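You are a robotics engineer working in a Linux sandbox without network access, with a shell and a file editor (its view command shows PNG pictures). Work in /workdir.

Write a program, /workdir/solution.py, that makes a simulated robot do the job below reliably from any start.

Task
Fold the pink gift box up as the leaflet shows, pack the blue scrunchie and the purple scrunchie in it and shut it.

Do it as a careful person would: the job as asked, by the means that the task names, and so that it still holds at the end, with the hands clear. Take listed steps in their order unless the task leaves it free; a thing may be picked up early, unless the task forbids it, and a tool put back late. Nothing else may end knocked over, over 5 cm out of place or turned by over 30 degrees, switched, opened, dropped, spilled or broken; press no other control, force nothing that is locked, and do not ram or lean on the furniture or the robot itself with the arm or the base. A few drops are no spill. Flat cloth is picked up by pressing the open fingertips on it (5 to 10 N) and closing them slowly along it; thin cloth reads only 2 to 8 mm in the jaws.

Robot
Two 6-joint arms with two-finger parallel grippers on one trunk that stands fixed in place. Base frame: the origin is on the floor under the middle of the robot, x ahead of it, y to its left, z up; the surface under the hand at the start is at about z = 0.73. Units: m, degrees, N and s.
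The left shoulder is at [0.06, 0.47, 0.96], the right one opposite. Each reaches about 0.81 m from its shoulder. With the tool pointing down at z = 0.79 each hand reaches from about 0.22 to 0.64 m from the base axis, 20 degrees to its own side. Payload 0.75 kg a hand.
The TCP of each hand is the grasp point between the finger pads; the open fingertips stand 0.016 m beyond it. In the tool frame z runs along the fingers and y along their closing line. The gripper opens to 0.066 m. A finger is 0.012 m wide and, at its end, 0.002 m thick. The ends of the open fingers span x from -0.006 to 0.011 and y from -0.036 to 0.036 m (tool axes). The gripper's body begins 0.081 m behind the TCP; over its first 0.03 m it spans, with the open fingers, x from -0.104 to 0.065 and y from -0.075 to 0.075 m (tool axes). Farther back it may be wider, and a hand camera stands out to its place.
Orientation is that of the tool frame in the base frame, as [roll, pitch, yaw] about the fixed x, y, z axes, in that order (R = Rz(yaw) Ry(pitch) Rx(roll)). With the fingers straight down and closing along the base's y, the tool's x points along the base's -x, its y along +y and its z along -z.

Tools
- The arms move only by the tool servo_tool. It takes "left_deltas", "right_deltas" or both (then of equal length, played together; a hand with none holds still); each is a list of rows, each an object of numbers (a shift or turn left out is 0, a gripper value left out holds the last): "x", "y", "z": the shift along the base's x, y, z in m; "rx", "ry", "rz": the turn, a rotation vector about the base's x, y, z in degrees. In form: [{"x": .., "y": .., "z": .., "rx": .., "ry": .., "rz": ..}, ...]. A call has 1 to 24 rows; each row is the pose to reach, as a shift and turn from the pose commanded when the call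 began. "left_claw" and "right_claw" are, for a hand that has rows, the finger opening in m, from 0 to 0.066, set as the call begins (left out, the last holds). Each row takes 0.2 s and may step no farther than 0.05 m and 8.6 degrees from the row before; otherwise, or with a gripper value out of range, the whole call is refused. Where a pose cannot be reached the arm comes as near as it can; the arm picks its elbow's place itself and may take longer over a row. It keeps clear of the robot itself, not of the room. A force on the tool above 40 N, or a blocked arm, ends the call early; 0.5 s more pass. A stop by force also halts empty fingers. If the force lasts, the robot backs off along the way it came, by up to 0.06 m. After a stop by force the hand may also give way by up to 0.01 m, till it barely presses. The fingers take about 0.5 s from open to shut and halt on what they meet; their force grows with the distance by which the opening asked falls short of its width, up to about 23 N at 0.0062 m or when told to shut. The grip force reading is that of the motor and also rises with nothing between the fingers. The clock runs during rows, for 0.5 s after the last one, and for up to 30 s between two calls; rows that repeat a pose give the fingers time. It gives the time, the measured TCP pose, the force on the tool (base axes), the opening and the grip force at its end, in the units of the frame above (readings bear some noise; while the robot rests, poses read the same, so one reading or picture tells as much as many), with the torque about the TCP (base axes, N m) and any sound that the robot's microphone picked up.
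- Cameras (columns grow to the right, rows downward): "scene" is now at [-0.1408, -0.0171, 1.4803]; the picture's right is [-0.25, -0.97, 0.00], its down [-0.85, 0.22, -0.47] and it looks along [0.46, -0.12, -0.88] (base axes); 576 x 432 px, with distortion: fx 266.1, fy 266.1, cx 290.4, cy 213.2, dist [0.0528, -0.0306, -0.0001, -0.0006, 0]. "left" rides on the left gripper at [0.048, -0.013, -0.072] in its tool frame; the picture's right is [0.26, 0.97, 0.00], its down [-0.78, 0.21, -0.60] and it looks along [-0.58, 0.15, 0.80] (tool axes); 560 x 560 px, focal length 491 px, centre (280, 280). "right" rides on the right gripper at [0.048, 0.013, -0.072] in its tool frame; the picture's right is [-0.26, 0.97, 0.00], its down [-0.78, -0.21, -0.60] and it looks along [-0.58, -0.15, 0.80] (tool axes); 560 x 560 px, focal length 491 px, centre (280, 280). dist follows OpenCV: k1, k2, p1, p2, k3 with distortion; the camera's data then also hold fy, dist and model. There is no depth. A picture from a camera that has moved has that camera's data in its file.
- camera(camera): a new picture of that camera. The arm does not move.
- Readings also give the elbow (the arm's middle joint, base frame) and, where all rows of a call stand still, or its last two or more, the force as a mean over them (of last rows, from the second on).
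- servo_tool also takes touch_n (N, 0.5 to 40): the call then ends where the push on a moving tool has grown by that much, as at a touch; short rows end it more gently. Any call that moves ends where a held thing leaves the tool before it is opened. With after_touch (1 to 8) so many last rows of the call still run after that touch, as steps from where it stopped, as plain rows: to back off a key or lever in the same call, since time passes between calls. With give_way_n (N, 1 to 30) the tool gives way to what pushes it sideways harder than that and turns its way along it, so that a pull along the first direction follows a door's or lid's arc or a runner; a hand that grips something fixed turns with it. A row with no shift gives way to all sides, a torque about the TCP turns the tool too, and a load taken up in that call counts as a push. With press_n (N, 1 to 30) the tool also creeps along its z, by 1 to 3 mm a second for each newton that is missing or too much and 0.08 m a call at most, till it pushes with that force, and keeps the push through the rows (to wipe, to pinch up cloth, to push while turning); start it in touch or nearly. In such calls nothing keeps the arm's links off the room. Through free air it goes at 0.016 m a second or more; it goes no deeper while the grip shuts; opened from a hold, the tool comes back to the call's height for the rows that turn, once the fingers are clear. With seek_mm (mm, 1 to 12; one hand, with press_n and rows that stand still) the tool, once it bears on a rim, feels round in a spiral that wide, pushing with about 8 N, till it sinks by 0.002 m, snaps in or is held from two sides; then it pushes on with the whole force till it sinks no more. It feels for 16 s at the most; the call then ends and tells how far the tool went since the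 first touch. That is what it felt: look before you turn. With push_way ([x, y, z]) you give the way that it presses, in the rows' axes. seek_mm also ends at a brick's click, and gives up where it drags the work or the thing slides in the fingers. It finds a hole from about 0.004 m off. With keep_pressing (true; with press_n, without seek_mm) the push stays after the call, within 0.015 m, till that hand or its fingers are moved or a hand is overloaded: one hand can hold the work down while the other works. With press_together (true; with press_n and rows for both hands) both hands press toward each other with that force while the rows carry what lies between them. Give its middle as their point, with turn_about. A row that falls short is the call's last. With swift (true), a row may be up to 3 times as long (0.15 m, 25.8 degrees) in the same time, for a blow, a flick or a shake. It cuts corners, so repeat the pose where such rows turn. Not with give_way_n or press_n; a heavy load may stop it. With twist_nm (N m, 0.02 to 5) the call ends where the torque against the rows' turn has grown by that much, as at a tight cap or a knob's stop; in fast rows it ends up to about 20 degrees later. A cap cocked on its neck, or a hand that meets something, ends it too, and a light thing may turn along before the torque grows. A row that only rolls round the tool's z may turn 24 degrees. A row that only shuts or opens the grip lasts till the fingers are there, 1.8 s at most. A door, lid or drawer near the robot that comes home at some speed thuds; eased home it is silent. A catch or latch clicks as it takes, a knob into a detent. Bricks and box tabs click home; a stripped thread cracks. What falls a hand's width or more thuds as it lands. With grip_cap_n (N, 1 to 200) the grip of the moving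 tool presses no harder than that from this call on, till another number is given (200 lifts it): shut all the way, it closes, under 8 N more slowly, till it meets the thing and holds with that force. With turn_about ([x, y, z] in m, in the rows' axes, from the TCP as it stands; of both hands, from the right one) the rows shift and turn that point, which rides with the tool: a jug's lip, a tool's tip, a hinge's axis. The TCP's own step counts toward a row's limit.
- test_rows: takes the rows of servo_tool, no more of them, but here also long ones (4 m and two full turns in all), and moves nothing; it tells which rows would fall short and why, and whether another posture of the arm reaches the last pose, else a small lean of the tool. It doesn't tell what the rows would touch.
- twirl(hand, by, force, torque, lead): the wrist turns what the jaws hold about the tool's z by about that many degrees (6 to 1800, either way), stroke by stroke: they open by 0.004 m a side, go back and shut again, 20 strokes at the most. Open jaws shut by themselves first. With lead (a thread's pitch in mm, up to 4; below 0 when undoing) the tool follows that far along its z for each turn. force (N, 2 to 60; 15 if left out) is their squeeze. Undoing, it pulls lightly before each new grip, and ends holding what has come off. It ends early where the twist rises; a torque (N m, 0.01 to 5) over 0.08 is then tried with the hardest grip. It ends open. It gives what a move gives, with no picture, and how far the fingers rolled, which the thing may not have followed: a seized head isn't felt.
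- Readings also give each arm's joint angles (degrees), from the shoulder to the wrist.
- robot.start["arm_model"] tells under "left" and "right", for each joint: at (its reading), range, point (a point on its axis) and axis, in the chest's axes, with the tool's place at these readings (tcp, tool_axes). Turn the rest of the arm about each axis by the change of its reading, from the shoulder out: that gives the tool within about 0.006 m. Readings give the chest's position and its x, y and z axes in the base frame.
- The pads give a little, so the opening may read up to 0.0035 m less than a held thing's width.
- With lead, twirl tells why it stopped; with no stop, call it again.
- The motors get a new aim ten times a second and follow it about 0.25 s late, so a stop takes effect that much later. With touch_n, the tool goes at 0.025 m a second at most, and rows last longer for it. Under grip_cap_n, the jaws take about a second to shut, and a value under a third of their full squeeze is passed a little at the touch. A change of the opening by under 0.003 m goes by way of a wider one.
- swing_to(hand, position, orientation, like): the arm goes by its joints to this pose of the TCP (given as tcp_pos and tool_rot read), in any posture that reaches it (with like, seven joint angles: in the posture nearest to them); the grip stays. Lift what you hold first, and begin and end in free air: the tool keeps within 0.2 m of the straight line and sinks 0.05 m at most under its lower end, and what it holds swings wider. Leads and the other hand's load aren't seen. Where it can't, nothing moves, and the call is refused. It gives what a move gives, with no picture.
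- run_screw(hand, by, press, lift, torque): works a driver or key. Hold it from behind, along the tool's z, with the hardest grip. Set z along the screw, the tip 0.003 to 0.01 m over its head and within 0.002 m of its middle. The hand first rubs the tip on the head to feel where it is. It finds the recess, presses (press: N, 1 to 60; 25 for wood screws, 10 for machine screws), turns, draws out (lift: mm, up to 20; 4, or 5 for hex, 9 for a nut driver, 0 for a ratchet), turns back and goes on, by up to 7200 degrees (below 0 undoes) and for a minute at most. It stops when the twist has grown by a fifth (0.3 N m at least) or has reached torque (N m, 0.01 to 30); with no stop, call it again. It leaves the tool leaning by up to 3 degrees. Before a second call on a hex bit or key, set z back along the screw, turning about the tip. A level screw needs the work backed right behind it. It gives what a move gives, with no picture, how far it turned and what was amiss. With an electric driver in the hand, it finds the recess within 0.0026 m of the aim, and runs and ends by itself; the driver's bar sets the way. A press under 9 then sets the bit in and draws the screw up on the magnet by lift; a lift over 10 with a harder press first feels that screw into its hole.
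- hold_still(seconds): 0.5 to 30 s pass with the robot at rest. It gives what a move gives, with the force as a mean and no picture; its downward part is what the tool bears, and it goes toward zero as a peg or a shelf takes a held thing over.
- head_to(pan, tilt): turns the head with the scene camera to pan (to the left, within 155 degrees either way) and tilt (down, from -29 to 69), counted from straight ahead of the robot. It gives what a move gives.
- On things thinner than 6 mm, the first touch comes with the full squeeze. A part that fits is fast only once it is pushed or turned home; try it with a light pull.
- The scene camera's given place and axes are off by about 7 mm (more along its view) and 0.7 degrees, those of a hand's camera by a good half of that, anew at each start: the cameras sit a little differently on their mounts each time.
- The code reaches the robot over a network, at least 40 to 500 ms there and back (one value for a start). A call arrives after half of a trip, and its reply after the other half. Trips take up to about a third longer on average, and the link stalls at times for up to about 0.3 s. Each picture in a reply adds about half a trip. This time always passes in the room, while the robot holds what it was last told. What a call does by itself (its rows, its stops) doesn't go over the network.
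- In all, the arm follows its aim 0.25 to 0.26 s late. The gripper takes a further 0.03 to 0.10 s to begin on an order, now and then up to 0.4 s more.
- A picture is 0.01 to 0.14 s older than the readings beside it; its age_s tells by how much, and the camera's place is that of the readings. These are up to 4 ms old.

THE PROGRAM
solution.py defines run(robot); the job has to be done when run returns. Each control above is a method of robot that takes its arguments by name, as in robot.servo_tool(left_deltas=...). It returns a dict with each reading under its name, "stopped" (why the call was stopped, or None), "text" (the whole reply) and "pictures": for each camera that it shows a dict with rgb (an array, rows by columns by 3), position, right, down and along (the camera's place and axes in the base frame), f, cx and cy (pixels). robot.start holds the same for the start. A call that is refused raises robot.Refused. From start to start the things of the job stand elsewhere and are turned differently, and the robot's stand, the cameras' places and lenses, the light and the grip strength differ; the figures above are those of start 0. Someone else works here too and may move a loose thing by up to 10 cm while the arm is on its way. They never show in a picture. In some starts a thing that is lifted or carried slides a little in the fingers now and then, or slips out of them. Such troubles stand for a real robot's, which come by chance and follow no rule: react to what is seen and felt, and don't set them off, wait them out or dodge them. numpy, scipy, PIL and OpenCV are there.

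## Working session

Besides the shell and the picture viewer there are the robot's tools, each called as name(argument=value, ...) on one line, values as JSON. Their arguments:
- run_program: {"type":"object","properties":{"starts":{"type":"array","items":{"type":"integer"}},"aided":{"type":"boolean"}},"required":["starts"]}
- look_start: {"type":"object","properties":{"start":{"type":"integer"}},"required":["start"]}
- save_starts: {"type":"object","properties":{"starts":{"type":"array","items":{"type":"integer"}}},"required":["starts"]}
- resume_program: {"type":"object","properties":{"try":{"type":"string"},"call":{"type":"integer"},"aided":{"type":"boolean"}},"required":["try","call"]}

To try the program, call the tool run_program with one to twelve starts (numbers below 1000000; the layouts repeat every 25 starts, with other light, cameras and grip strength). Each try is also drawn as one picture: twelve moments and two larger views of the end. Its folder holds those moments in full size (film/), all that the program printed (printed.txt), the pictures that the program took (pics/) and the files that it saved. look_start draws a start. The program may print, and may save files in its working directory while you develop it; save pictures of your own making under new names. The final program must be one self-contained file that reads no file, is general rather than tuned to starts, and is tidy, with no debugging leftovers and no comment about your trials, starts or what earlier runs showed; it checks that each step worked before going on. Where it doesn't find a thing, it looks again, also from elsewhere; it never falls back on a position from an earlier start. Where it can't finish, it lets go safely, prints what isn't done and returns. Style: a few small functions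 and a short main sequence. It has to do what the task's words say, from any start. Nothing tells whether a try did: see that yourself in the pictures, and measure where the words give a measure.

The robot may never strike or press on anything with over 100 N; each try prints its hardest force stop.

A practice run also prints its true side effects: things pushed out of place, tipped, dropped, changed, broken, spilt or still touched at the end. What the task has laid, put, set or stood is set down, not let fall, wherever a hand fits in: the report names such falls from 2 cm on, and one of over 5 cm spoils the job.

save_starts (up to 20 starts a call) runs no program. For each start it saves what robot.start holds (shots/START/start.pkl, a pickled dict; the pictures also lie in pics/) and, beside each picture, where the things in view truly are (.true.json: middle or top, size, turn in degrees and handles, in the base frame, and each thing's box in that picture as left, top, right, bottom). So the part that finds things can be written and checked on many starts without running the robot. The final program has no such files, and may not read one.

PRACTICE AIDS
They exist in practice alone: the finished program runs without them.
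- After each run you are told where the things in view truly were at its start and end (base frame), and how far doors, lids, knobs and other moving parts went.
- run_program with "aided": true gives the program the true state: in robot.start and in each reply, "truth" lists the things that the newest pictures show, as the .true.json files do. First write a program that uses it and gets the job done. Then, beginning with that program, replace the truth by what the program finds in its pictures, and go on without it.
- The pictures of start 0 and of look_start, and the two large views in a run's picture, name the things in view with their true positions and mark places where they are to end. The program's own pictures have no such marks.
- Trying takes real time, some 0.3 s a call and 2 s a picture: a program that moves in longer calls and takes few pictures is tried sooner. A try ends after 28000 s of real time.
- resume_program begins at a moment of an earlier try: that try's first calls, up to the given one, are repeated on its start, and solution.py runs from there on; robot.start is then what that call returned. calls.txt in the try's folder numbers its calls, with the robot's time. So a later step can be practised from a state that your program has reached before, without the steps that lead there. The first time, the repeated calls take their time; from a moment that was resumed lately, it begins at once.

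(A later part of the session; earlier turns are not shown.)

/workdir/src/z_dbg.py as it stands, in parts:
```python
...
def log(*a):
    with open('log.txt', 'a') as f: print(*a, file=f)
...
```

run_program(starts=[26,30,39,41,44,37,35,46], aided=true)

```text
start 26: the program ran to its end; ended at 668 s after 333 calls; force stops 0; side effects: none; picture: runs/052_start26/film.png
truly, at the start (base frame, m): pink gift box middle [0.421, 0.004, 0.731], turned 46.0 degrees; blue scrunchie middle [0.608, 0.21, 0.739], turned -83.0 degrees; pink gift box inside top [0.42, 0.005, 0.733], turned 46.0 degrees; purple scrunchie middle [0.291, -0.216, 0.739], turned 47.0 degrees; pink gift box left front ear middle [0.408, -0.138, 0.731], turned to -0.0 degrees (shut 90.0, open 0.0); pink gift box left side middle [0.344, -0.076, 0.731], turned to -0.0 degrees (shut 90.0, open 0.0); pink gift box front wall middle [0.485, -0.058, 0.731], turned to -0.0 degrees (shut 90.0, open 0.0); pink gift box wall top middle [0.505, -0.078, 0.731], turned to -0.0 degrees (shut 90.0, open 0.0); pink gift box inner wall middle [0.524, -0.097, 0.731], turned to -0.0 degrees (shut 90.0, open 0.0); pink gift box left back ear middle [0.281, -0.014, 0.731], turned to 0.0 degrees (shut 90.0, open 0.0); pink gift box lid middle [0.298, 0.124, 0.731], turned to -0.0 degrees (shut 90.0, open 0.0); pink gift box right lid wing middle [0.366, 0.198, 0.731], turned to 0.0 degrees (shut 90.0, open 0.0); pink gift box lid flap middle [0.242, 0.179, 0.731], turned to -0.0 degrees (shut 90.0, open 0.0); pink gift box back wall middle [0.358, 0.066, 0.731], turned to -0.0 degrees (shut 90.0, open 0.0); pink gift box right back ear middle [0.436, 0.145, 0.731], turned to 0.0 degrees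 (shut 90.0, open 0.0); pink gift box left lid wing middle [0.226, 0.055, 0.731], turned to 0.0 degrees (shut 90.0, open 0.0)
truly, at the end (base frame, m): pink gift box middle [0.387, -0.035, 0.731], turned 3.0 degrees; blue scrunchie middle [0.608, 0.21, 0.739], turned -83.0 degrees; pink gift box inside top [0.387, -0.033, 0.733], turned 3.0 degrees; purple scrunchie middle [0.295, -0.282, 0.739], turned 38.0 degrees; blue shorts middle [0.351, 0.571, 0.748], its own corners (two of the hem, then the upper outer ends) [[0.363, 0.688, 0.76], [0.351, 0.54, 0.731], [0.34, 0.614, 0.732], [0.403, 0.642, 0.766]], the middle of its top edge [0.397, 0.664, 0.732], 30% lying open; pink gift box lid flap middle [0.374, 0.216, 0.732], turned to 0.0 degrees (shut 90.0, open 0.0); pink gift box wall top middle [0.392, -0.128, 0.773], turned to 70.2 degrees (shut 90.0, open 0.0); pink gift box left lid wing middle [0.278, 0.135, 0.732], turned to 0.2 degrees (shut 90.0, open 0.0); pink gift box inner wall middle [0.39, -0.104, 0.786], turned to 34.0 degrees (shut 90.0, open 0.0); pink gift box lid middle [0.378, 0.137, 0.732], turned to -0.1 degrees (shut 90.0, open 0.0); pink gift box left front ear middle [0.333, -0.099, 0.756], turned to 89.4 degrees (shut 90.0, open 0.0); pink gift box front wall middle [0.391, -0.114, 0.751], turned to 51.3 degrees (shut 90.0, open 0.0); pink gift box right lid wing middle [0.478, 0.145, 0.732], turned to 0.1 degrees (shut 90.0, open 0.0); pink gift box right front ear middle [0.447, -0.093, 0.756], turned to 89.3 degrees (shut 90.0, open 0.0); pink gift box left side middle [0.3, -0.039, 0.756], turned to 90.0 degrees (shut 90.0, open 0.0); folded blue shorts middle [0.599, 0.573, 0.753], turned -89.0 degrees
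truly, parts that move: pink gift box left front ear turns from 90 (shut) to 0 (open) degrees: -0 at the start, -74.8 to 172 on the way, 89.4 at the end; pink gift box left side turns from 90 (shut) to 0 (open) degrees: -0 at the start, -0 to 160.6 on the way, 90 at the end; pink gift box front wall turns from 90 (shut) to 0 (open) degrees: -0 at the start, -0.1 to 90.6 on the way, 51.3 at the end; pink gift box wall top turns from 90 (shut) to 0 (open) degrees: -0 at the start, -0 to 133.5 on the way, 70.2 at the end; pink gift box inner wall turns from 90 (shut) to 0 (open) degrees: -0 at the start, -0.1 to 61.2 on the way, 34 at the end; pink gift box left back ear turns from 90 (shut) to 0 (open) degrees: 0 at the start, -77 to 172 on the way, 96 at the end; pink gift box lid turns from 90 (shut) to 0 (open) degrees: -0 at the start, -0.1 to 0.4 on the way, -0.1 at the end; pink gift box right lid wing turns from 90 (shut) to 0 (open) degrees: 0 at the start, 0 to 0.1 on the way, 0.1 at the end
Stopped (Unfinished: the box could not be made out). Not done: the front wall, the wings, the flap, the back wall, the scrunchies, the lid.

start 30: the program ran to its end; ended at 686 s after 382 calls; force stops 1, the hardest at 40 N; side effects: none; picture: runs/052_start30/film.png
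truly, at the start (base frame, m): pink gift box middle [0.462, -0.011, 0.731], turned 9.0 degrees; blue scrunchie middle [0.499, 0.383, 0.739], turned -45.0 degrees; pink gift box inside top [0.462, -0.009, 0.733], turned 9.0 degrees; purple scrunchie middle [0.554, -0.27, 0.739], turned -59.0 degrees; pink gift box left lid wing middle [0.337, 0.148, 0.731], turned to 0.0 degrees (shut 90.0, open 0.0); pink gift box left back ear middle [0.34, 0.06, 0.731], turned to 0.0 degrees (shut 90.0, open 0.0); pink gift box lid middle [0.437, 0.16, 0.731], turned to -0.0 degrees (shut 90.0, open 0.0); pink gift box lid flap middle [0.425, 0.238, 0.731], turned to 0.0 degrees (shut 90.0, open 0.0); pink gift box left front ear middle [0.366, -0.116, 0.731], turned to -0.0 degrees (shut 90.0, open 0.0); pink gift box back wall middle [0.449, 0.077, 0.731], turned to -0.0 degrees (shut 90.0, open 0.0); pink gift box left side middle [0.352, -0.027, 0.731], turned to -0.0 degrees (shut 90.0, open 0.0); pink gift box wall top middle [0.48, -0.126, 0.731], turned to -0.0 degrees (shut 90.0, open 0.0); pink gift box inner wall middle [0.484, -0.153, 0.731], turned to -0.0 degrees (shut 90.0, open 0.0); pink gift box front wall middle [0.476, -0.098, 0.731], turned to -0.0 degrees (shut 90.0, open 0.0); pink gift box right lid wing middle [0.535, 0.177, 0.731], turned to 0.0 degrees (shut 90.0, open 0.0); pink gift box right back ear middle [0.559, 0.093, 0.731], turned to 0.0 degrees (shut 90.0, open 0.0)
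truly, at the end (base frame, m): pink gift box middle [0.379, -0.026, 0.731], turned 1.0 degrees; blue scrunchie middle [0.499, 0.383, 0.739], turned -45.0 degrees; pink gift box inside top [0.379, -0.025, 0.733], turned 1.0 degrees; purple scrunchie middle [0.576, -0.294, 0.739], turned -62.0 degrees; pink gift box lid flap middle [0.374, 0.225, 0.732], turned to 0.1 degrees (shut 90.0, open 0.0); pink gift box left lid wing middle [0.275, 0.146, 0.732], turned to 0.1 degrees (shut 90.0, open 0.0); blue shorts middle [0.451, 0.621, 0.748], its own corners (two of the hem, then the upper outer ends) [[0.463, 0.738, 0.76], [0.452, 0.59, 0.731], [0.44, 0.664, 0.732], [0.503, 0.692, 0.766]], the middle of its top edge [0.497, 0.714, 0.732], 30% lying open; pink gift box lid middle [0.375, 0.146, 0.732], turned to -0.0 degrees (shut 90.0, open 0.0); pink gift box wall top middle [0.381, -0.12, 0.774], turned to 43.3 degrees (shut 90.0, open 0.0); pink gift box inner wall middle [0.381, -0.096, 0.781], turned to 74.8 degrees (shut 90.0, open 0.0); pink gift box front wall middle [0.381, -0.106, 0.751], turned to 51.7 degrees (shut 90.0, open 0.0); pink gift box left front ear middle [0.323, -0.089, 0.757], turned to 89.5 degrees (shut 90.0, open 0.0); pink gift box right lid wing middle [0.475, 0.151, 0.732], turned to 0.2 degrees (shut 90.0, open 0.0); pink gift box right front ear middle [0.439, -0.087, 0.757], turned to 87.7 degrees (shut 90.0, open 0.0); pink gift box back wall middle [0.377, 0.062, 0.732], turned to 0.0 degrees (shut 90.0, open 0.0); pink gift box left back ear middle [0.318, 0.031, 0.757], turned to 94.6 degrees (shut 90.0, open 0.0)
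truly, parts that move: pink gift box left lid wing turns from 90 (shut) to 0 (open) degrees: 0 at the start, 0 to 0.1 on the way, 0.1 at the end; pink gift box left back ear turns from 90 (shut) to 0 (open) degrees: 0 at the start, -76.2 to 172 on the way, 94.6 at the end; pink gift box lid turns from 90 (shut) to 0 (open) degrees: -0 at the start, -0.1 to 0.2 on the way, -0 at the end; pink gift box lid flap turns from 90 (shut) to 0 (open) degrees: 0 at the start, 0 to 0.1 on the way, 0.1 at the end; pink gift box left front ear turns from 90 (shut) to 0 (open) degrees: -0 at the start, -72.8 to 172 on the way, 89.5 at the end; pink gift box back wall turns from 90 (shut) to 0 (open) degrees: -0 at the start, -1.1 to 1 on the way, 0 at the end; pink gift box left side turns from 90 (shut) to 0 (open) degrees: -0 at the start, -0 to 160.4 on the way, 88.6 at the end; pink gift box wall top turns from 90 (shut) to 0 (open) degrees: -0 at the start, -0 to 85.5 on the way, 43.3 at the end
Stopped (Unfinished: the box could not be made out). Not done: the front wall, the wings, the flap, the back wall, the scrunchies, the lid.

start 39: the program ran to its end; ended at 1126 s after 650 calls; force stops 0; side effects: none; picture: runs/052_start39/film.png
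truly, at the start (base frame, m): pink gift box middle [0.367, -0.076, 0.731], turned 165.0 degrees; blue scrunchie middle [0.441, 0.239, 0.739], turned 97.0 degrees; pink gift box inside top [0.366, -0.078, 0.733], turned 165.0 degrees; purple scrunchie middle [0.391, -0.401, 0.739], turned 6.0 degrees; pink gift box wall top middle [0.398, 0.036, 0.731], turned to -0.0 degrees (shut 90.0, open 0.0); pink gift box inner wall middle [0.405, 0.063, 0.731], turned to -0.0 degrees (shut 90.0, open 0.0); pink gift box front wall middle [0.39, 0.01, 0.731], turned to -0.0 degrees (shut 90.0, open 0.0); pink gift box right front ear middle [0.284, 0.04, 0.731], turned to -0.0 degrees (shut 90.0, open 0.0); pink gift box right side middle [0.26, -0.047, 0.731], turned to -0.0 degrees (shut 90.0, open 0.0); pink gift box left front ear middle [0.498, -0.019, 0.731], turned to -0.0 degrees (shut 90.0, open 0.0); pink gift box left lid wing middle [0.417, -0.271, 0.731], turned to 0.0 degrees (shut 90.0, open 0.0); pink gift box left side middle [0.474, -0.106, 0.731], turned to -0.0 degrees (shut 90.0, open 0.0); pink gift box back wall middle [0.343, -0.162, 0.731], turned to -0.0 degrees (shut 90.0, open 0.0); pink gift box right back ear middle [0.236, -0.132, 0.731], turned to 0.0 degrees (shut 90.0, open 0.0); pink gift box lid flap middle [0.3, -0.318, 0.731], turned to 0.0 degrees (shut 90.0, open 0.0); pink gift box lid middle [0.321, -0.242, 0.731], turned to -0.0 degrees (shut 90.0, open 0.0)
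truly, at the end (base frame, m): pink gift box middle [0.381, 0.035, 0.731], turned -179.0 degrees; blue shorts middle [0.301, 0.521, 0.748], its own corners (two of the hem, then the upper outer ends) [[0.313, 0.638, 0.76], [0.301, 0.49, 0.731], [0.29, 0.564, 0.732], [0.353, 0.592, 0.766]], the middle of its top edge [0.347, 0.614, 0.732], 30% lying open; folded blue shorts middle [0.549, 0.523, 0.753], turned -89.0 degrees; folded blue shorts middle [0.538, 0.512, 0.737], turned -91.0 degrees; pink gift box wall top middle [0.38, 0.096, 0.781], turned to 80.8 degrees (shut 90.0, open 0.0); pink gift box front wall middle [0.38, 0.1, 0.756], turned to 89.5 degrees (shut 90.0, open 0.0); pink gift box inner wall middle [0.38, 0.093, 0.757], turned to 98.2 degrees (shut 90.0, open 0.0); pink gift box lid flap middle [0.38, 0.088, 0.761], turned to 87.6 degrees (shut 90.0, open 0.0); pink gift box right side middle [0.294, 0.034, 0.756], turned to 89.8 degrees (shut 90.0, open 0.0); pink gift box right lid wing middle [0.3, 0.03, 0.763], turned to 94.1 degrees (shut 90.0, open 0.0); pink gift box lid middle [0.381, 0.028, 0.781], turned to 92.0 degrees (shut 90.0, open 0.0); pink gift box back wall middle [0.381, -0.03, 0.756], turned to 87.5 degrees (shut 90.0, open 0.0); leaflet middle [0.628, -0.155, 0.863], turned -101.0 degrees; pink gift box left lid wing middle [0.461, 0.033, 0.763], turned to 94.2 degrees (shut 90.0, open 0.0); pink gift box left side middle [0.466, 0.037, 0.756], turned to 91.4 degrees (shut 90.0, open 0.0)
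truly, parts that move: pink gift box wall top turns from 90 (shut) to 0 (open) degrees: -0 at the start, -0 to 85.4 on the way, 80.8 at the end; pink gift box inner wall turns from 90 (shut) to 0 (open) degrees: -0 at the start, -0.2 to 149.7 on the way, 98.2 at the end; pink gift box front wall turns from 90 (shut) to 0 (open) degrees: -0 at the start, -0.2 to 90.6 on the way, 89.5 at the end; pink gift box right front ear turns from 90 (shut) to 0 (open) degrees: -0 at the start, -75.9 to 172 on the way, 89.6 at the end; pink gift box right side turns from 90 (shut) to 0 (open) degrees: -0 at the start, -0 to 161.1 on the way, 89.8 at the end; pink gift box left front ear turns from 90 (shut) to 0 (open) degrees: -0 at the start, -77.4 to 172 on the way, 89.6 at the end; pink gift box left lid wing turns from 90 (shut) to 0 (open) degrees: 0 at the start, 0 to 172 on the way, 94.2 at the end; pink gift box left side turns from 90 (shut) to 0 (open) degrees: -0 at the start, -0 to 160.8 on the way, 91.4 at the end

start 41: the program ran to its end; ended at 739 s after 444 calls; force stops 0; side effects: none; picture: runs/052_start41/film.png
truly, at the start (base frame, m): pink gift box middle [0.317, -0.016, 0.731], turned 3.0 degrees; blue scrunchie middle [0.571, 0.28, 0.739], turned 56.0 degrees; pink gift box inside top [0.317, -0.014, 0.733], turned 3.0 degrees; purple scrunchie middle [0.31, -0.243, 0.739], turned 134.0 degrees; pink gift box right lid wing middle [0.408, 0.164, 0.731], turned to 0.0 degrees (shut 90.0, open 0.0); pink gift box right back ear middle [0.423, 0.078, 0.731], turned to 0.0 degrees (shut 90.0, open 0.0); pink gift box lid middle [0.308, 0.156, 0.731], turned to -0.0 degrees (shut 90.0, open 0.0); pink gift box back wall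 middle [0.312, 0.073, 0.731], turned to -0.0 degrees (shut 90.0, open 0.0); pink gift box lid flap middle [0.304, 0.235, 0.731], turned to 0.0 degrees (shut 90.0, open 0.0); pink gift box right side middle [0.428, -0.01, 0.731], turned to -0.0 degrees (shut 90.0, open 0.0); pink gift box inner wall middle [0.324, -0.16, 0.731], turned to -0.0 degrees (shut 90.0, open 0.0); pink gift box wall top middle [0.322, -0.132, 0.731], turned to -0.0 degrees (shut 90.0, open 0.0); pink gift box front wall middle [0.321, -0.104, 0.731], turned to -0.0 degrees (shut 90.0, open 0.0); pink gift box right front ear middle [0.432, -0.1, 0.731], turned to -0.0 degrees (shut 90.0, open 0.0); leaflet middle [0.639, -0.044, 0.863], turned -82.0 degrees; pink gift box left front ear middle [0.21, -0.111, 0.731], turned to -0.0 degrees (shut 90.0, open 0.0)
truly, at the end (base frame, m): pink gift box middle [0.369, -0.038, 0.731], turned 0.0 degrees; blue scrunchie middle [0.571, 0.28, 0.739], turned 56.0 degrees; pink gift box inside top [0.369, -0.036, 0.733], turned 0.0 degrees; purple scrunchie middle [0.294, -0.28, 0.739], turned 132.0 degrees; blue shorts middle [0.301, 0.571, 0.748], its own corners (two of the hem, then the upper outer ends) [[0.313, 0.688, 0.76], [0.301, 0.54, 0.731], [0.29, 0.614, 0.732], [0.353, 0.642, 0.766]], the middle of its top edge [0.347, 0.664, 0.732], 30% lying open; pink gift box lid flap middle [0.368, 0.213, 0.732], turned to 0.0 degrees (shut 90.0, open 0.0); pink gift box wall top middle [0.369, -0.131, 0.773], turned to 65.3 degrees (shut 90.0, open 0.0); pink gift box left lid wing middle [0.268, 0.137, 0.732], turned to 0.1 degrees (shut 90.0, open 0.0); pink gift box inner wall middle [0.369, -0.107, 0.786], turned to 37.7 degrees (shut 90.0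, open 0.0); pink gift box lid middle [0.368, 0.134, 0.732], turned to -0.1 degrees (shut 90.0, open 0.0); pink gift box front wall middle [0.369, -0.117, 0.751], turned to 51.8 degrees (shut 90.0, open 0.0); pink gift box left front ear middle [0.31, -0.099, 0.757], turned to 89.2 degrees (shut 90.0, open 0.0); folded blue shorts middle [0.549, 0.573, 0.753], turned -89.0 degrees; folded blue shorts middle [0.538, 0.562, 0.737], turned -91.0 degrees; pink gift box right front ear middle [0.427, -0.099, 0.757], turned to 89.1 degrees (shut 90.0, open 0.0); pink gift box right lid wing middle [0.468, 0.138, 0.732], turned to 0.3 degrees (shut 90.0, open 0.0)
truly, parts that move: pink gift box right lid wing turns from 90 (shut) to 0 (open) degrees: 0 at the start, 0 to 0.4 on the way, 0.3 at the end; pink gift box right back ear turns from 90 (shut) to 0 (open) degrees: 0 at the start, -77.1 to 172 on the way, 92.9 at the end; pink gift box lid turns from 90 (shut) to 0 (open) degrees: -0 at the start, -0.2 to 0.3 on the way, -0.1 at the end; pink gift box back wall turns from 90 (shut) to 0 (open) degrees: -0 at the start, -1.1 to 1.4 on the way, 0.1 at the end; pink gift box lid flap turns from 90 (shut) to 0 (open) degrees: 0 at the start, 0 to 0 on the way, 0 at the end; pink gift box right side turns from 90 (shut) to 0 (open) degrees: -0 at the start, -0 to 160.8 on the way, 87.3 at the end; pink gift box inner wall turns from 90 (shut) to 0 (open) degrees: -0 at the start, -0 to 67.3 on the way, 37.7 at the end; pink gift box wall top turns from 90 (shut) to 0 (open) degrees: -0 at the start, -0 to 126.6 on the way, 65.3 at the end
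Stopped (Unfinished: locking the front wall). Not done: the front wall, the wings, the flap, the back wall, the scrunchies, the lid.

start 44: the program ran to its end; ended at 1355 s after 772 calls; force stops 21, the hardest at 57 N; side effects: none; picture: runs/052_start44/film.png
truly, at the start (base frame, m): pink gift box middle [0.343, 0.157, 0.731], turned -171.0 degrees; blue scrunchie middle [0.531, 0.397, 0.739], turned -154.0 degrees; pink gift box inside top [0.344, 0.155, 0.733], turned -171.0 degrees; purple scrunchie middle [0.393, -0.177, 0.739], turned -90.0 degrees; blue shorts middle [0.351, 0.671, 0.748], its own corners (two of the hem, then the upper outer ends) [[0.363, 0.788, 0.76], [0.352, 0.64, 0.731], [0.34, 0.714, 0.732], [0.403, 0.742, 0.766]], the middle of its top edge [0.397, 0.764, 0.732], 30% lying open; pink gift box right lid wing middle [0.271, -0.032, 0.731], turned to 0.0 degrees (shut 90.0, open 0.0); pink gift box lid middle [0.369, -0.013, 0.731], turned to -0.0 degrees (shut 90.0, open 0.0); pink gift box right back ear middle [0.247, 0.053, 0.731], turned to 0.0 degrees (shut 90.0, open 0.0); pink gift box lid flap middle [0.381, -0.091, 0.731], turned to 0.0 degrees (shut 90.0, open 0.0); pink gift box back wall middle [0.357, 0.069, 0.731], turned to -0.0 degrees (shut 90.0, open 0.0); pink gift box right side middle [0.233, 0.14, 0.731], turned to -0.0 degrees (shut 90.0, open 0.0); pink gift box left lid wing middle [0.469, -0.001, 0.731], turned to 0.0 degrees (shut 90.0, open 0.0); pink gift box left back ear middle [0.466, 0.086, 0.731], turned to 0.0 degrees (shut 90.0, open 0.0); pink gift box left side middle [0.453, 0.174, 0.731], turned to -0.0 degrees (shut 90.0, open 0.0); pink gift box right front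 ear middle [0.22, 0.229, 0.731], turned to -0.0 degrees (shut 90.0, open 0.0); pink gift box front wall middle [0.33, 0.245, 0.731], turned to -0.0 degrees (shut 90.0, open 0.0)
truly, at the end (base frame, m): pink gift box middle [0.377, 0.049, 0.731], turned -179.0 degrees; blue scrunchie middle [0.409, 0.052, 0.742], turned -143.0 degrees; pink gift box inside top [0.377, 0.047, 0.733], turned -179.0 degrees; purple scrunchie middle [0.509, -0.253, 0.739], turned -104.0 degrees; pink gift box lid flap middle [0.381, -0.151, 0.846], turned to 61.2 degrees (shut 90.0, open 0.0); pink gift box right lid wing middle [0.299, -0.098, 0.809], turned to 94.4 degrees (shut 90.0, open 0.0); blue shorts middle [0.351, 0.671, 0.748], its own corners (two of the hem, then the upper outer ends) [[0.363, 0.788, 0.76], [0.352, 0.64, 0.731], [0.34, 0.714, 0.732], [0.403, 0.742, 0.766]], the middle of its top edge [0.397, 0.764, 0.732], 30% lying open; pink gift box lid middle [0.38, -0.105, 0.792], turned to 0.4 degrees (shut 90.0, open 0.0); pink gift box wall top middle [0.375, 0.11, 0.781], turned to 80.9 degrees (shut 90.0, open 0.0); pink gift box front wall middle [0.375, 0.113, 0.756], turned to 89.5 degrees (shut 90.0, open 0.0); pink gift box inner wall middle [0.376, 0.106, 0.757], turned to 98.1 degrees (shut 90.0, open 0.0); pink gift box left lid wing middle [0.46, -0.095, 0.809], turned to 94.8 degrees (shut 90.0, open 0.0); pink gift box right side middle [0.29, 0.047, 0.756], turned to 89.6 degrees (shut 90.0, open 0.0); pink gift box back wall middle [0.378, -0.036, 0.745], turned to 34.1 degrees (shut 90.0, open 0.0); pink gift box left side middle [0.463, 0.05, 0.756], turned to 91.4 degrees (shut 90.0, open 0.0)
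truly, parts that move: pink gift box right lid wing turns from 90 (shut) to 0 (open) degrees: 0 at the start, 0 to 172 on the way, 94.4 at the end; pink gift box lid turns from 90 (shut) to 0 (open) degrees: -0 at the start, -0.1 to 9.7 on the way, 0.4 at the end; pink gift box right back ear turns from 90 (shut) to 0 (open) degrees: 0 at the start, -76.4 to 172 on the way, 94.7 at the end; pink gift box lid flap turns from 90 (shut) to 0 (open) degrees: 0 at the start, 0 to 128 on the way, 61.2 at the end; pink gift box back wall turns from 90 (shut) to 0 (open) degrees: -0 at the start, -1.1 to 84.4 on the way, 34.1 at the end; pink gift box right side turns from 90 (shut) to 0 (open) degrees: -0 at the start, -0 to 160.5 on the way, 89.6 at the end; pink gift box left lid wing turns from 90 (shut) to 0 (open) degrees: 0 at the start, 0 to 172 on the way, 94.8 at the end; pink gift box left back ear turns from 90 (shut) to 0 (open) degrees: 0 at the start, -77.8 to 171.6 on the way, 94.4 at the end
Stopped (Unfinished: packing the scrunchies). Not done: the scrunchies, the lid.

start 37: the program ran to its end; ended at 1082 s after 641 calls; force stops 1, the hardest at 40 N; side effects: none; picture: runs/052_start37/film.png
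truly, at the start (base frame, m): pink gift box middle [0.372, 0.119, 0.731], turned 168.0 degrees; blue scrunchie middle [0.441, 0.359, 0.739], turned -101.0 degrees; pink gift box inside top [0.372, 0.117, 0.733], turned 168.0 degrees; purple scrunchie middle [0.367, -0.211, 0.739], turned 59.0 degrees; pink gift box lid middle [0.337, -0.05, 0.731], turned to -0.0 degrees (shut 90.0, open 0.0); pink gift box back wall middle [0.354, 0.032, 0.731], turned to -0.0 degrees (shut 90.0, open 0.0); pink gift box left lid wing middle [0.435, -0.073, 0.731], turned to 0.0 degrees (shut 90.0, open 0.0); pink gift box lid flap middle [0.322, -0.127, 0.731], turned to 0.0 degrees (shut 90.0, open 0.0); pink gift box inner wall middle [0.401, 0.26, 0.731], turned to -0.0 degrees (shut 90.0, open 0.0); pink gift box right lid wing middle [0.239, -0.033, 0.731], turned to 0.0 degrees (shut 90.0, open 0.0); pink gift box wall top middle [0.396, 0.233, 0.731], turned to -0.0 degrees (shut 90.0, open 0.0); pink gift box left back ear middle [0.463, 0.01, 0.731], turned to 0.0 degrees (shut 90.0, open 0.0); pink gift box right back ear middle [0.246, 0.055, 0.731], turned to 0.0 degrees (shut 90.0, open 0.0); pink gift box front wall middle [0.39, 0.206, 0.731], turned to -0.0 degrees (shut 90.0, open 0.0); pink gift box left front ear middle [0.499, 0.184, 0.731], turned to -0.0 degrees (shut 90.0, open 0.0); pink gift box left side middle [0.481, 0.096, 0.731], turned to -0.0 degrees (shut 90.0, open 0.0)
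truly, at the end (base frame, m): pink gift box middle [0.367, 0.046, 0.731], turned -179.0 degrees; blue shorts middle [0.301, 0.621, 0.748], its own corners (two of the hem, then the upper outer ends) [[0.313, 0.738, 0.76], [0.302, 0.59, 0.731], [0.29, 0.664, 0.732], [0.353, 0.692, 0.766]], the middle of its top edge [0.347, 0.714, 0.732], 30% lying open; pink gift box wall top middle [0.366, 0.107, 0.781], turned to 81.2 degrees (shut 90.0, open 0.0); pink gift box front wall middle [0.366, 0.111, 0.756], turned to 89.5 degrees (shut 90.0, open 0.0); pink gift box inner wall middle [0.366, 0.103, 0.757], turned to 97.9 degrees (shut 90.0, open 0.0); pink gift box lid flap middle [0.366, 0.099, 0.761], turned to 87.4 degrees (shut 90.0, open 0.0); folded blue shorts middle [0.55, 0.623, 0.753], turned -89.0 degrees; folded blue shorts middle [0.538, 0.612, 0.737], turned -91.0 degrees; pink gift box right side middle [0.281, 0.045, 0.756], turned to 89.8 degrees (shut 90.0, open 0.0); pink gift box right lid wing middle [0.286, 0.041, 0.763], turned to 93.5 degrees (shut 90.0, open 0.0); pink gift box lid middle [0.367, 0.039, 0.781], turned to 92.3 degrees (shut 90.0, open 0.0); pink gift box back wall middle [0.368, -0.019, 0.756], turned to 87.5 degrees (shut 90.0, open 0.0); pink gift box left lid wing middle [0.448, 0.043, 0.763], turned to 93.1 degrees (shut 90.0, open 0.0); pink gift box left side middle [0.453, 0.047, 0.756], turned to 91.4 degrees (shut 90.0, open 0.0)
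truly, parts that move: pink gift box lid turns from 90 (shut) to 0 (open) degrees: -0 at the start, -0.1 to 92.6 on the way, 92.3 at the end; pink gift box back wall turns from 90 (shut) to 0 (open) degrees: -0 at the start, -1.1 to 90.6 on the way, 87.5 at the end; pink gift box left lid wing turns from 90 (shut) to 0 (open) degrees: 0 at the start, 0 to 172 on the way, 93.1 at the end; pink gift box lid flap turns from 90 (shut) to 0 (open) degrees: 0 at the start, 0 to 143.4 on the way, 87.4 at the end; pink gift box inner wall turns from 90 (shut) to 0 (open) degrees: -0 at the start, -0 to 150.6 on the way, 97.9 at the end; pink gift box right lid wing turns from 90 (shut) to 0 (open) degrees: 0 at the start, 0 to 172 on the way, 93.5 at the end; pink gift box wall top turns from 90 (shut) to 0 (open) degrees: -0 at the start, -0 to 85.3 on the way, 81.2 at the end; pink gift box left back ear turns from 90 (shut) to 0 (open) degrees: 0 at the start, -76.6 to 171.2 on the way, 91.1 at the end

start 35: the program ran to its end; ended at 673 s after 389 calls; force stops 0; side effects: none; picture: runs/052_start35/film.png
truly, at the start (base frame, m): pink gift box middle [0.338, 0.017, 0.731], turned 42.0 degrees; blue scrunchie middle [0.397, 0.248, 0.739], turned -91.0 degrees; pink gift box inside top [0.337, 0.018, 0.733], turned 42.0 degrees; purple scrunchie middle [0.369, -0.265, 0.739], turned -25.0 degrees; pink gift box right back ear middle [0.361, 0.157, 0.731], turned to 0.0 degrees (shut 90.0, open 0.0); pink gift box right lid wing middle [0.295, 0.214, 0.731], turned to 0.0 degrees (shut 90.0, open 0.0); pink gift box left front ear middle [0.316, -0.124, 0.731], turned to -0.0 degrees (shut 90.0, open 0.0); pink gift box front wall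 middle [0.397, -0.049, 0.731], turned to -0.0 degrees (shut 90.0, open 0.0); pink gift box wall top middle [0.416, -0.07, 0.731], turned to -0.0 degrees (shut 90.0, open 0.0); pink gift box right side middle [0.421, 0.091, 0.731], turned to -0.0 degrees (shut 90.0, open 0.0); pink gift box left side middle [0.255, -0.057, 0.731], turned to 0.0 degrees (shut 90.0, open 0.0); pink gift box inner wall middle [0.434, -0.09, 0.731], turned to -0.0 degrees (shut 90.0, open 0.0); pink gift box back wall middle [0.279, 0.083, 0.731], turned to -0.0 degrees (shut 90.0, open 0.0); pink gift box lid middle [0.223, 0.145, 0.731], turned to -0.0 degrees (shut 90.0, open 0.0); pink gift box right front ear middle [0.481, 0.024, 0.731], turned to -0.0 degrees (shut 90.0, open 0.0); leaflet middle [0.676, -0.063, 0.863], turned -98.0 degrees
truly, at the end (base frame, m): pink gift box middle [0.374, -0.025, 0.732], turned 2.0 degrees; blue scrunchie middle [0.406, 0.297, 0.739], turned -84.0 degrees; pink gift box inside top [0.374, -0.023, 0.733], turned 2.0 degrees; purple scrunchie middle [0.374, -0.286, 0.739], turned -28.0 degrees; blue shorts middle [0.301, 0.571, 0.748], its own corners (two of the hem, then the upper outer ends) [[0.313, 0.688, 0.76], [0.301, 0.54, 0.731], [0.29, 0.614, 0.732], [0.353, 0.642, 0.766]], the middle of its top edge [0.347, 0.664, 0.732], 30% lying open; pink gift box lid flap middle [0.365, 0.226, 0.732], turned to 0.2 degrees (shut 90.0, open 0.0); pink gift box left lid wing middle [0.268, 0.147, 0.732], turned to 0.2 degrees (shut 90.0, open 0.0); pink gift box lid middle [0.368, 0.147, 0.732], turned to -0.2 degrees (shut 90.0, open 0.0); pink gift box wall top middle [0.378, -0.119, 0.774], turned to 44.6 degrees (shut 90.0, open 0.0); pink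 gift box inner wall middle [0.377, -0.094, 0.781], turned to 73.7 degrees (shut 90.0, open 0.0); pink gift box left front ear middle [0.318, -0.09, 0.757], turned to 85.4 degrees (shut 90.0, open 0.0); pink gift box front wall middle [0.377, -0.104, 0.751], turned to 52.0 degrees (shut 90.0, open 0.0); folded blue shorts middle [0.549, 0.573, 0.753], turned -89.0 degrees; folded blue shorts middle [0.538, 0.562, 0.737], turned -91.0 degrees; pink gift box right lid wing middle [0.468, 0.154, 0.732], turned to 0.3 degrees (shut 90.0, open 0.0); pink gift box right front ear middle [0.435, -0.084, 0.757], turned to 87.7 degrees (shut 90.0, open 0.0)
truly, parts that move: pink gift box right back ear turns from 90 (shut) to 0 (open) degrees: 0 at the start, -78.3 to 172 on the way, 92.8 at the end; pink gift box right lid wing turns from 90 (shut) to 0 (open) degrees: 0 at the start, 0 to 0.4 on the way, 0.3 at the end; pink gift box left front ear turns from 90 (shut) to 0 (open) degrees: -0 at the start, -75 to 93.9 on the way, 85.4 at the end; pink gift box front wall turns from 90 (shut) to 0 (open) degrees: -0 at the start, -0.1 to 90.7 on the way, 52 at the end; pink gift box wall top turns from 90 (shut) to 0 (open) degrees: -0 at the start, -0 to 86.2 on the way, 44.6 at the end; pink gift box right side turns from 90 (shut) to 0 (open) degrees: -0 at the start, -0 to 161.1 on the way, 87.9 at the end; pink gift box left side turns from 90 (shut) to 0 (open) degrees: 0 at the start, 0 to 160.9 on the way, 87.5 at the end; pink gift box inner wall turns from 90 (shut) to 0 (open) degrees: -0 at the start, -0.1 to 148.4 on the way, 73.7 at the end
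Stopped (Unfinished: locking the front wall). Not done: the front wall, the wings, the flap, the back wall, the scrunchies, the lid.

start 46: the program ran to its end; ended at 1125 s after 680 calls; force stops 9, the hardest at 47 N; side effects: none; picture: runs/052_start46/film.png
truly, at the start (base frame, m): pink gift box middle [0.451, 0.027, 0.731], turned -15.0 degrees; blue scrunchie middle [0.544, 0.461, 0.739], turned 12.0 degrees; pink gift box inside top [0.452, 0.028, 0.733], turned -15.0 degrees; purple scrunchie middle [0.334, -0.208, 0.739], turned 138.0 degrees; pink gift box left front ear middle [0.321, -0.031, 0.731], turned to -0.0 degrees (shut 90.0, open 0.0); pink gift box front wall middle [0.428, -0.059, 0.731], turned to -0.0 degrees (shut 90.0, open 0.0); pink gift box wall top middle [0.421, -0.086, 0.731], turned to -0.0 degrees (shut 90.0, open 0.0); pink gift box inner wall middle [0.414, -0.112, 0.731], turned to -0.0 degrees (shut 90.0, open 0.0); pink gift box left side middle [0.344, 0.056, 0.731], turned to -0.0 degrees (shut 90.0, open 0.0); pink gift box left back ear middle [0.367, 0.141, 0.731], turned to 0.0 degrees (shut 90.0, open 0.0); pink gift box left lid wing middle [0.4, 0.222, 0.731], turned to 0.0 degrees (shut 90.0, open 0.0); pink gift box right front ear middle [0.535, -0.089, 0.731], turned to -0.0 degrees (shut 90.0, open 0.0); pink gift box back wall middle [0.474, 0.113, 0.731], turned to -0.0 degrees (shut 90.0, open 0.0); pink gift box right side middle [0.559, -0.002, 0.731], turned to -0.0 degrees (shut 90.0, open 0.0); pink gift box lid middle [0.496, 0.193, 0.731], turned to -0.0 degrees (shut 90.0, open 0.0); pink gift box right back ear middle [0.581, 0.083, 0.731], turned to 0.0 degrees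 (shut 90.0, open 0.0)
truly, at the end (base frame, m): pink gift box middle [0.37, -0.045, 0.731], turned -1.0 degrees; blue scrunchie middle [0.341, -0.041, 0.742], turned -77.0 degrees; pink gift box inside top [0.37, -0.044, 0.733], turned -1.0 degrees; purple scrunchie middle [0.538, -0.256, 0.739], turned 117.0 degrees; pink gift box lid flap middle [0.372, 0.152, 0.845], turned to 69.7 degrees (shut 90.0, open 0.0); pink gift box left lid wing middle [0.291, 0.101, 0.809], turned to 94.2 degrees (shut 90.0, open 0.0); pink gift box lid middle [0.372, 0.108, 0.792], turned to 0.4 degrees (shut 90.0, open 0.0); pink gift box wall top middle [0.37, -0.106, 0.781], turned to 80.2 degrees (shut 90.0, open 0.0); pink gift box front wall middle [0.37, -0.11, 0.756], turned to 89.5 degrees (shut 90.0, open 0.0); blue shorts middle [0.401, 0.671, 0.748], its own corners (two of the hem, then the upper outer ends) [[0.413, 0.788, 0.76], [0.402, 0.64, 0.731], [0.39, 0.714, 0.732], [0.453, 0.742, 0.766]], the middle of its top edge [0.447, 0.764, 0.732], 30% lying open; pink gift box inner wall middle [0.37, -0.103, 0.758], turned to 98.8 degrees (shut 90.0, open 0.0); pink gift box right lid wing middle [0.452, 0.1, 0.809], turned to 94.3 degrees (shut 90.0, open 0.0); pink gift box left side middle [0.283, -0.044, 0.756], turned to 89.0 degrees (shut 90.0, open 0.0); pink gift box back wall middle [0.371, 0.039, 0.745], turned to 33.9 degrees (shut 90.0, open 0.0); pink gift box left back ear middle [0.311, 0.014, 0.756], turned to 94.4 degrees (shut 90.0, open 0.0); pink gift box right side middle [0.456, -0.046, 0.756], turned to 91.5 degrees (shut 90.0, open 0.0)
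truly, parts that move: pink gift box left front ear turns from 90 (shut) to 0 (open) degrees: -0 at the start, -77.4 to 172 on the way, 89.6 at the end; pink gift box front wall turns from 90 (shut) to 0 (open) degrees: -0 at the start, -0.2 to 90.6 on the way, 89.5 at the end; pink gift box wall top turns from 90 (shut) to 0 (open) degrees: -0 at the start, -0 to 81.1 on the way, 80.2 at the end; pink gift box inner wall turns from 90 (shut) to 0 (open) degrees: -0 at the start, -0 to 148.6 on the way, 98.8 at the end; pink gift box left side turns from 90 (shut) to 0 (open) degrees: -0 at the start, -0 to 160.8 on the way, 89 at the end; pink gift box left back ear turns from 90 (shut) to 0 (open) degrees: 0 at the start, -77.3 to 172 on the way, 94.4 at the end; pink gift box left lid wing turns from 90 (shut) to 0 (open) degrees: 0 at the start, 0 to 172 on the way, 94.2 at the end; pink gift box right front ear turns from 90 (shut) to 0 (open) degrees: -0 at the start, -76.1 to 172 on the way, 89.6 at the end
Stopped (Unfinished: packing the scrunchies). Not done: the scrunchies, the lid.
```

```bash
cd /workdir; cat > o.sh <<'EOF'
# overview of the last run
N=$(ls -d runs/* | tail -1 | cut -c6-8); for d in runs/${N}_*; do echo "$d $(grep -c 'left the tool' $d/log.txt) slips"; grep "BAD\|UNFIN\|BLOCK\|STOP\|END\|resync" $d/log.txt | grep -v "left the tool" | sed 's/STOP stopped/STOP/; s/ (the readings are.*//; s/the force on the tool passed its limit/force/' | cut -c1-130 | head -${1:-7}; done
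EOF
sh o.sh
```

```text
runs/052_start26 0 slips
314 BADLOOK r [35 15 0] jump [0 -0 -0] sd25.2 [386 -37 3] err[-1 1 -0] top:36/70 inner:42/34 nbe:87/96 
317 BADLOOK r [36 16 0] jump [0 0 0] sd25.2 [384 -36 3] err[-3 2 -0] top:37/70 inner:42/34 nbe:87/96 
320 BADLOOK r [37 16 0] jump [0 0 0] sd25.2 [384 -36 3] err[-3 2 -0] top:37/70 inner:41/34 nbe:87/96 
323 BADLOOK r [36 17 0] jump [0 0 0] sd25.1 [384 -36 3] err[-3 2 0] top:37/70 inner:42/34 nbe:87/96 
UNFINISHED Unfinished('the box could not be made out') the front wall
333 END back=0
runs/052_start30 1 slips
197 STOP in row 3 (right hand): force at 40 N
BLOCKED folding the near front ear right
363 BADLOOK r [32 17 0] jump [-0 1 0] sd25.5 [382 -29 2] err[3 -0 1] top:83/43 inner:97/75 nbe:86/95 
366 BADLOOK r [36 17 0] jump [0 0 0] sd25.4 [381 -25 2] err[2 4 1] top:82/43 inner:97/75 nbe:86/95 
369 BADLOOK r [37 17 0] jump [0 0 0] sd25.3 [381 -25 2] err[2 4 1] top:81/43 inner:97/75 nbe:86/95 
372 BADLOOK r [38 17 0] jump [0 0 0] sd25.3 [381 -24 2] err[2 5 1] top:81/43 inner:97/75 nbe:86/95 
UNFINISHED Unfinished('the box could not be made out') the front wall
runs/052_start35 2 slips
resync right False [-1.7  3.1 18.  -0.4  0.8  1. ]
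resync left False [ 3.1 -0.7  7.3 -0.5 -0.4 -0.2]
resync left False [22.7 15.4 -2.7  0.4  1.1  5.5]
BLOCKED locking the front wall left
resync right False [  6.3 -15.    1.   -0.9  -0.5   2.5]
BLOCKED locking the front wall right
resync right False [ 10.  -16.8  -0.3  -1.2  -0.5   3.3]
runs/052_start37 1 slips
resync left False [ 1.2 -1.6  6.3 -0.8 -0.1  0.3]
193 STOP in row 3 (left hand): force at 40 N
BLOCKED folding the near front ear right
641 END 
runs/052_start39 0 slips
resync left False [ 0.4 -3.7  5.7 -0.5  0.1  0.5]
650 END 
runs/052_start41 3 slips
UNFINISHED Unfinished('locking the front wall') the front wall
444 END 
runs/052_start44 0 slips
46 STOP in row 6 (right hand): force at 57 N
BLOCKED moving the purple scrunchie aside left
51 STOP in row 5 (right hand): force at 40 N
56 STOP in row 5 (right hand): force at 55 N
BLOCKED moving the purple scrunchie aside left
61 STOP in row 5 (right hand): force at 40 N
66 STOP in row 6 (right hand): force at 49 N
runs/052_start46 0 slips
38 STOP in row 7 (right hand): force at 47 N
BLOCKED moving the purple scrunchie aside right
543 STOP in row 4 (right hand): force at 40 N
BLOCKED packing the scrunchies right
561 STOP in row 3 (right hand): force at 40 N
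BLOCKED packing the scrunchies right
578 STOP in row 4 (right hand): force at 40 N
```

```bash
cd /workdir; ls; wc -l src/*; cat src/a_base.py
```

```text
an1.py
an2.py
an3.py
an4.py
an5.py
b.sh
ba.py
ba2.py
body.py
build.py
dev.py
e.py
e_027.py
e_030.py
e_main.py
ed.py
flat.py
kin.py
l.sh
lib0.py
mk.sh
mock.py
mock2.py
mont.py
mot.py
o.sh
ops.py
opt.py
opt2.py
pics
rect0.py
runs
s.sh
shots
solution.py
src
start0
t1.py
tips.py
tmp
v.sh
  138 src/a_base.py
  368 src/b_eyes.py
  299 src/c_rig.py
  592 src/d_fold.py
  209 src/e_job.py
   57 src/z_dbg.py
 1663 total
"""Fold the gift box, pack both scrunchies in it and shut it.

Lengths are in mm, angles in degrees, and heights count from the table. Most poses are given in the box's frame:
x across the blank (away from the robot), y towards the lid, z up. If the lid lies to the robot's right, the whole
world is mirrored, so that "left" is always the hand at the lid and "right" the hand at the front wall.
"""
import re
from collections import namedtuple
from contextlib import suppress

import cv2
import numpy as np
from numpy.linalg import inv, norm
from scipy.ndimage import map_coordinates
from scipy.spatial.transform import Rotation


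class Unfinished(Exception):
    """A step could not be done."""


class Blocked(Exception):
    """A hand ran into something or cannot get to a pose."""


# ---------------------------------------------------------------- geometry

EX, EY, EZ = np.eye(3)
TABLE = np.array([0, 0, 730.0])


def sin(a):
    return np.sin(np.radians(a))


def cos(a):
    return np.cos(np.radians(a))


def atan(y, x):
    return np.degrees(np.arctan2(y, x))


def ray(a):
    return np.array([cos(a), sin(a)])


def rotm(v):
    return cv2.Rodrigues(np.radians(np.asarray(v, float)))[0]


def rotvec(R):
    return Rotation.from_matrix(R).as_rotvec(degrees=True)


def frame(p=(0, 0, 0), R=np.eye(3)):
    T = np.eye(4)
    T[:3, :3], T[:3, 3] = R, p
    return T


def shift(x=0, y=0, z=0):
    return frame((x, y, z))


def flat(x, y, yaw):
    return frame((x, y, 0), rotm(EZ * yaw))


def apply(T, points):
    return np.asarray(points, float) @ T[:3, :3].T + T[:3, 3]


def between(A, B):
    """Shift and turn that lead from pose A to pose B."""
    return np.r_[B[:3, 3] - A[:3, 3], rotvec(B[:3, :3] @ A[:3, :3].T)]


def steps(A, B, length, turn):
    """Number of steps from A to B, none longer than given."""
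    d = between(A, B)
    return int(max(1, np.ceil(norm(d[:3]) / length), np.ceil(norm(d[3:]) / turn)))


def jacobian(f, x, columns, deltas):
    f0, J = f(x), []
    for i, d in zip(columns, deltas):
        moved = x.copy()
        moved[i] += d
        J.append((f(moved) - f0) / d)
    return np.array(J).T


# ---------------------------------------------------------------- arm model

SHOULDER = {'left': np.array([60, 470, 230.0]), 'right': np.array([60, -470, 230.0])}
OTHER = {'left': 'right', 'right': 'left'}
SIGNS = {'left': np.array([-1, 1, 1, -1, 1, -1]), 'right': np.ones(6)}
LINKS = [((0, 0, 0), EZ), ((0, 0, 0), EY), ((60, 0, 300), EY), ((0, 0, 300), EZ), ((0, 0, 0), EY), ((0, 0, 0), EZ)]
WRIST, TIP = 199.7, 19.0  # wrist to TCP, TCP to fingertips
STIFFNESS = np.radians([180, 250, 400, 65, 105, 12])  # N m a degree


def chain(name, q):
    """Frames of the six joints."""
    frames = [frame(SHOULDER[name])]
    for (offset, axis), angle in zip(LINKS, q):
        frames.append(frames[-1] @ frame(offset, rotm(axis * angle)))
    return np.array(frames[1:])


def tcp(name, q):
    return chain(name, q)[-1] @ shift(z=WRIST)


def joints_for(name, T):
    w = apply(T, (0, 0, -WRIST)) - SHOULDER[name]
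    d, upper, fore, bend = norm(w), np.hypot(60, 300), 300, atan(60, 300)
    if d > upper + fore - 5:
        raise Blocked(name)
    at_shoulder = np.degrees(np.arccos((upper ** 2 + d * d - fore ** 2) / (2 * upper * d)))
    at_elbow = np.degrees(np.arccos((upper ** 2 + fore ** 2 - d * d) / (2 * upper * fore)))
    q = [atan(w[1], w[0]), atan(norm(w[:2]), w[2]) - at_shoulder - bend, 180 - at_elbow + bend]
    M = (rotm(EZ * q[0]) @ rotm(EY * (q[1] + q[2]))).T @ T[:3, :3]
    return np.array(q + [atan(M[1, 2], M[0, 2]), atan(norm(M[:2, 2]), M[2, 2]), atan(M[2, 1], -M[2, 0])])


def torques(frames, point, force):
    return np.array([np.cross(point - T[:3, 3], force) @ T[:3, :3] @ axis for T, (_, axis) in zip(frames, LINKS)]) / 1e3


def gravity(frames):
    shoulder, elbow, wrist = frames[1:4, :3, 3]
    masses = ((0.8, shoulder + 0.65 * (elbow - shoulder), 2), (0.75, (elbow + wrist) / 2, 3),
              (0.9, apply(frames[-1], (0, 0, 0.4 * WRIST)), 5))
    return sum(torques(frames, centre, -9.81 * mass * EZ) * (np.arange(6) < n) for mass, centre, n in masses)
```

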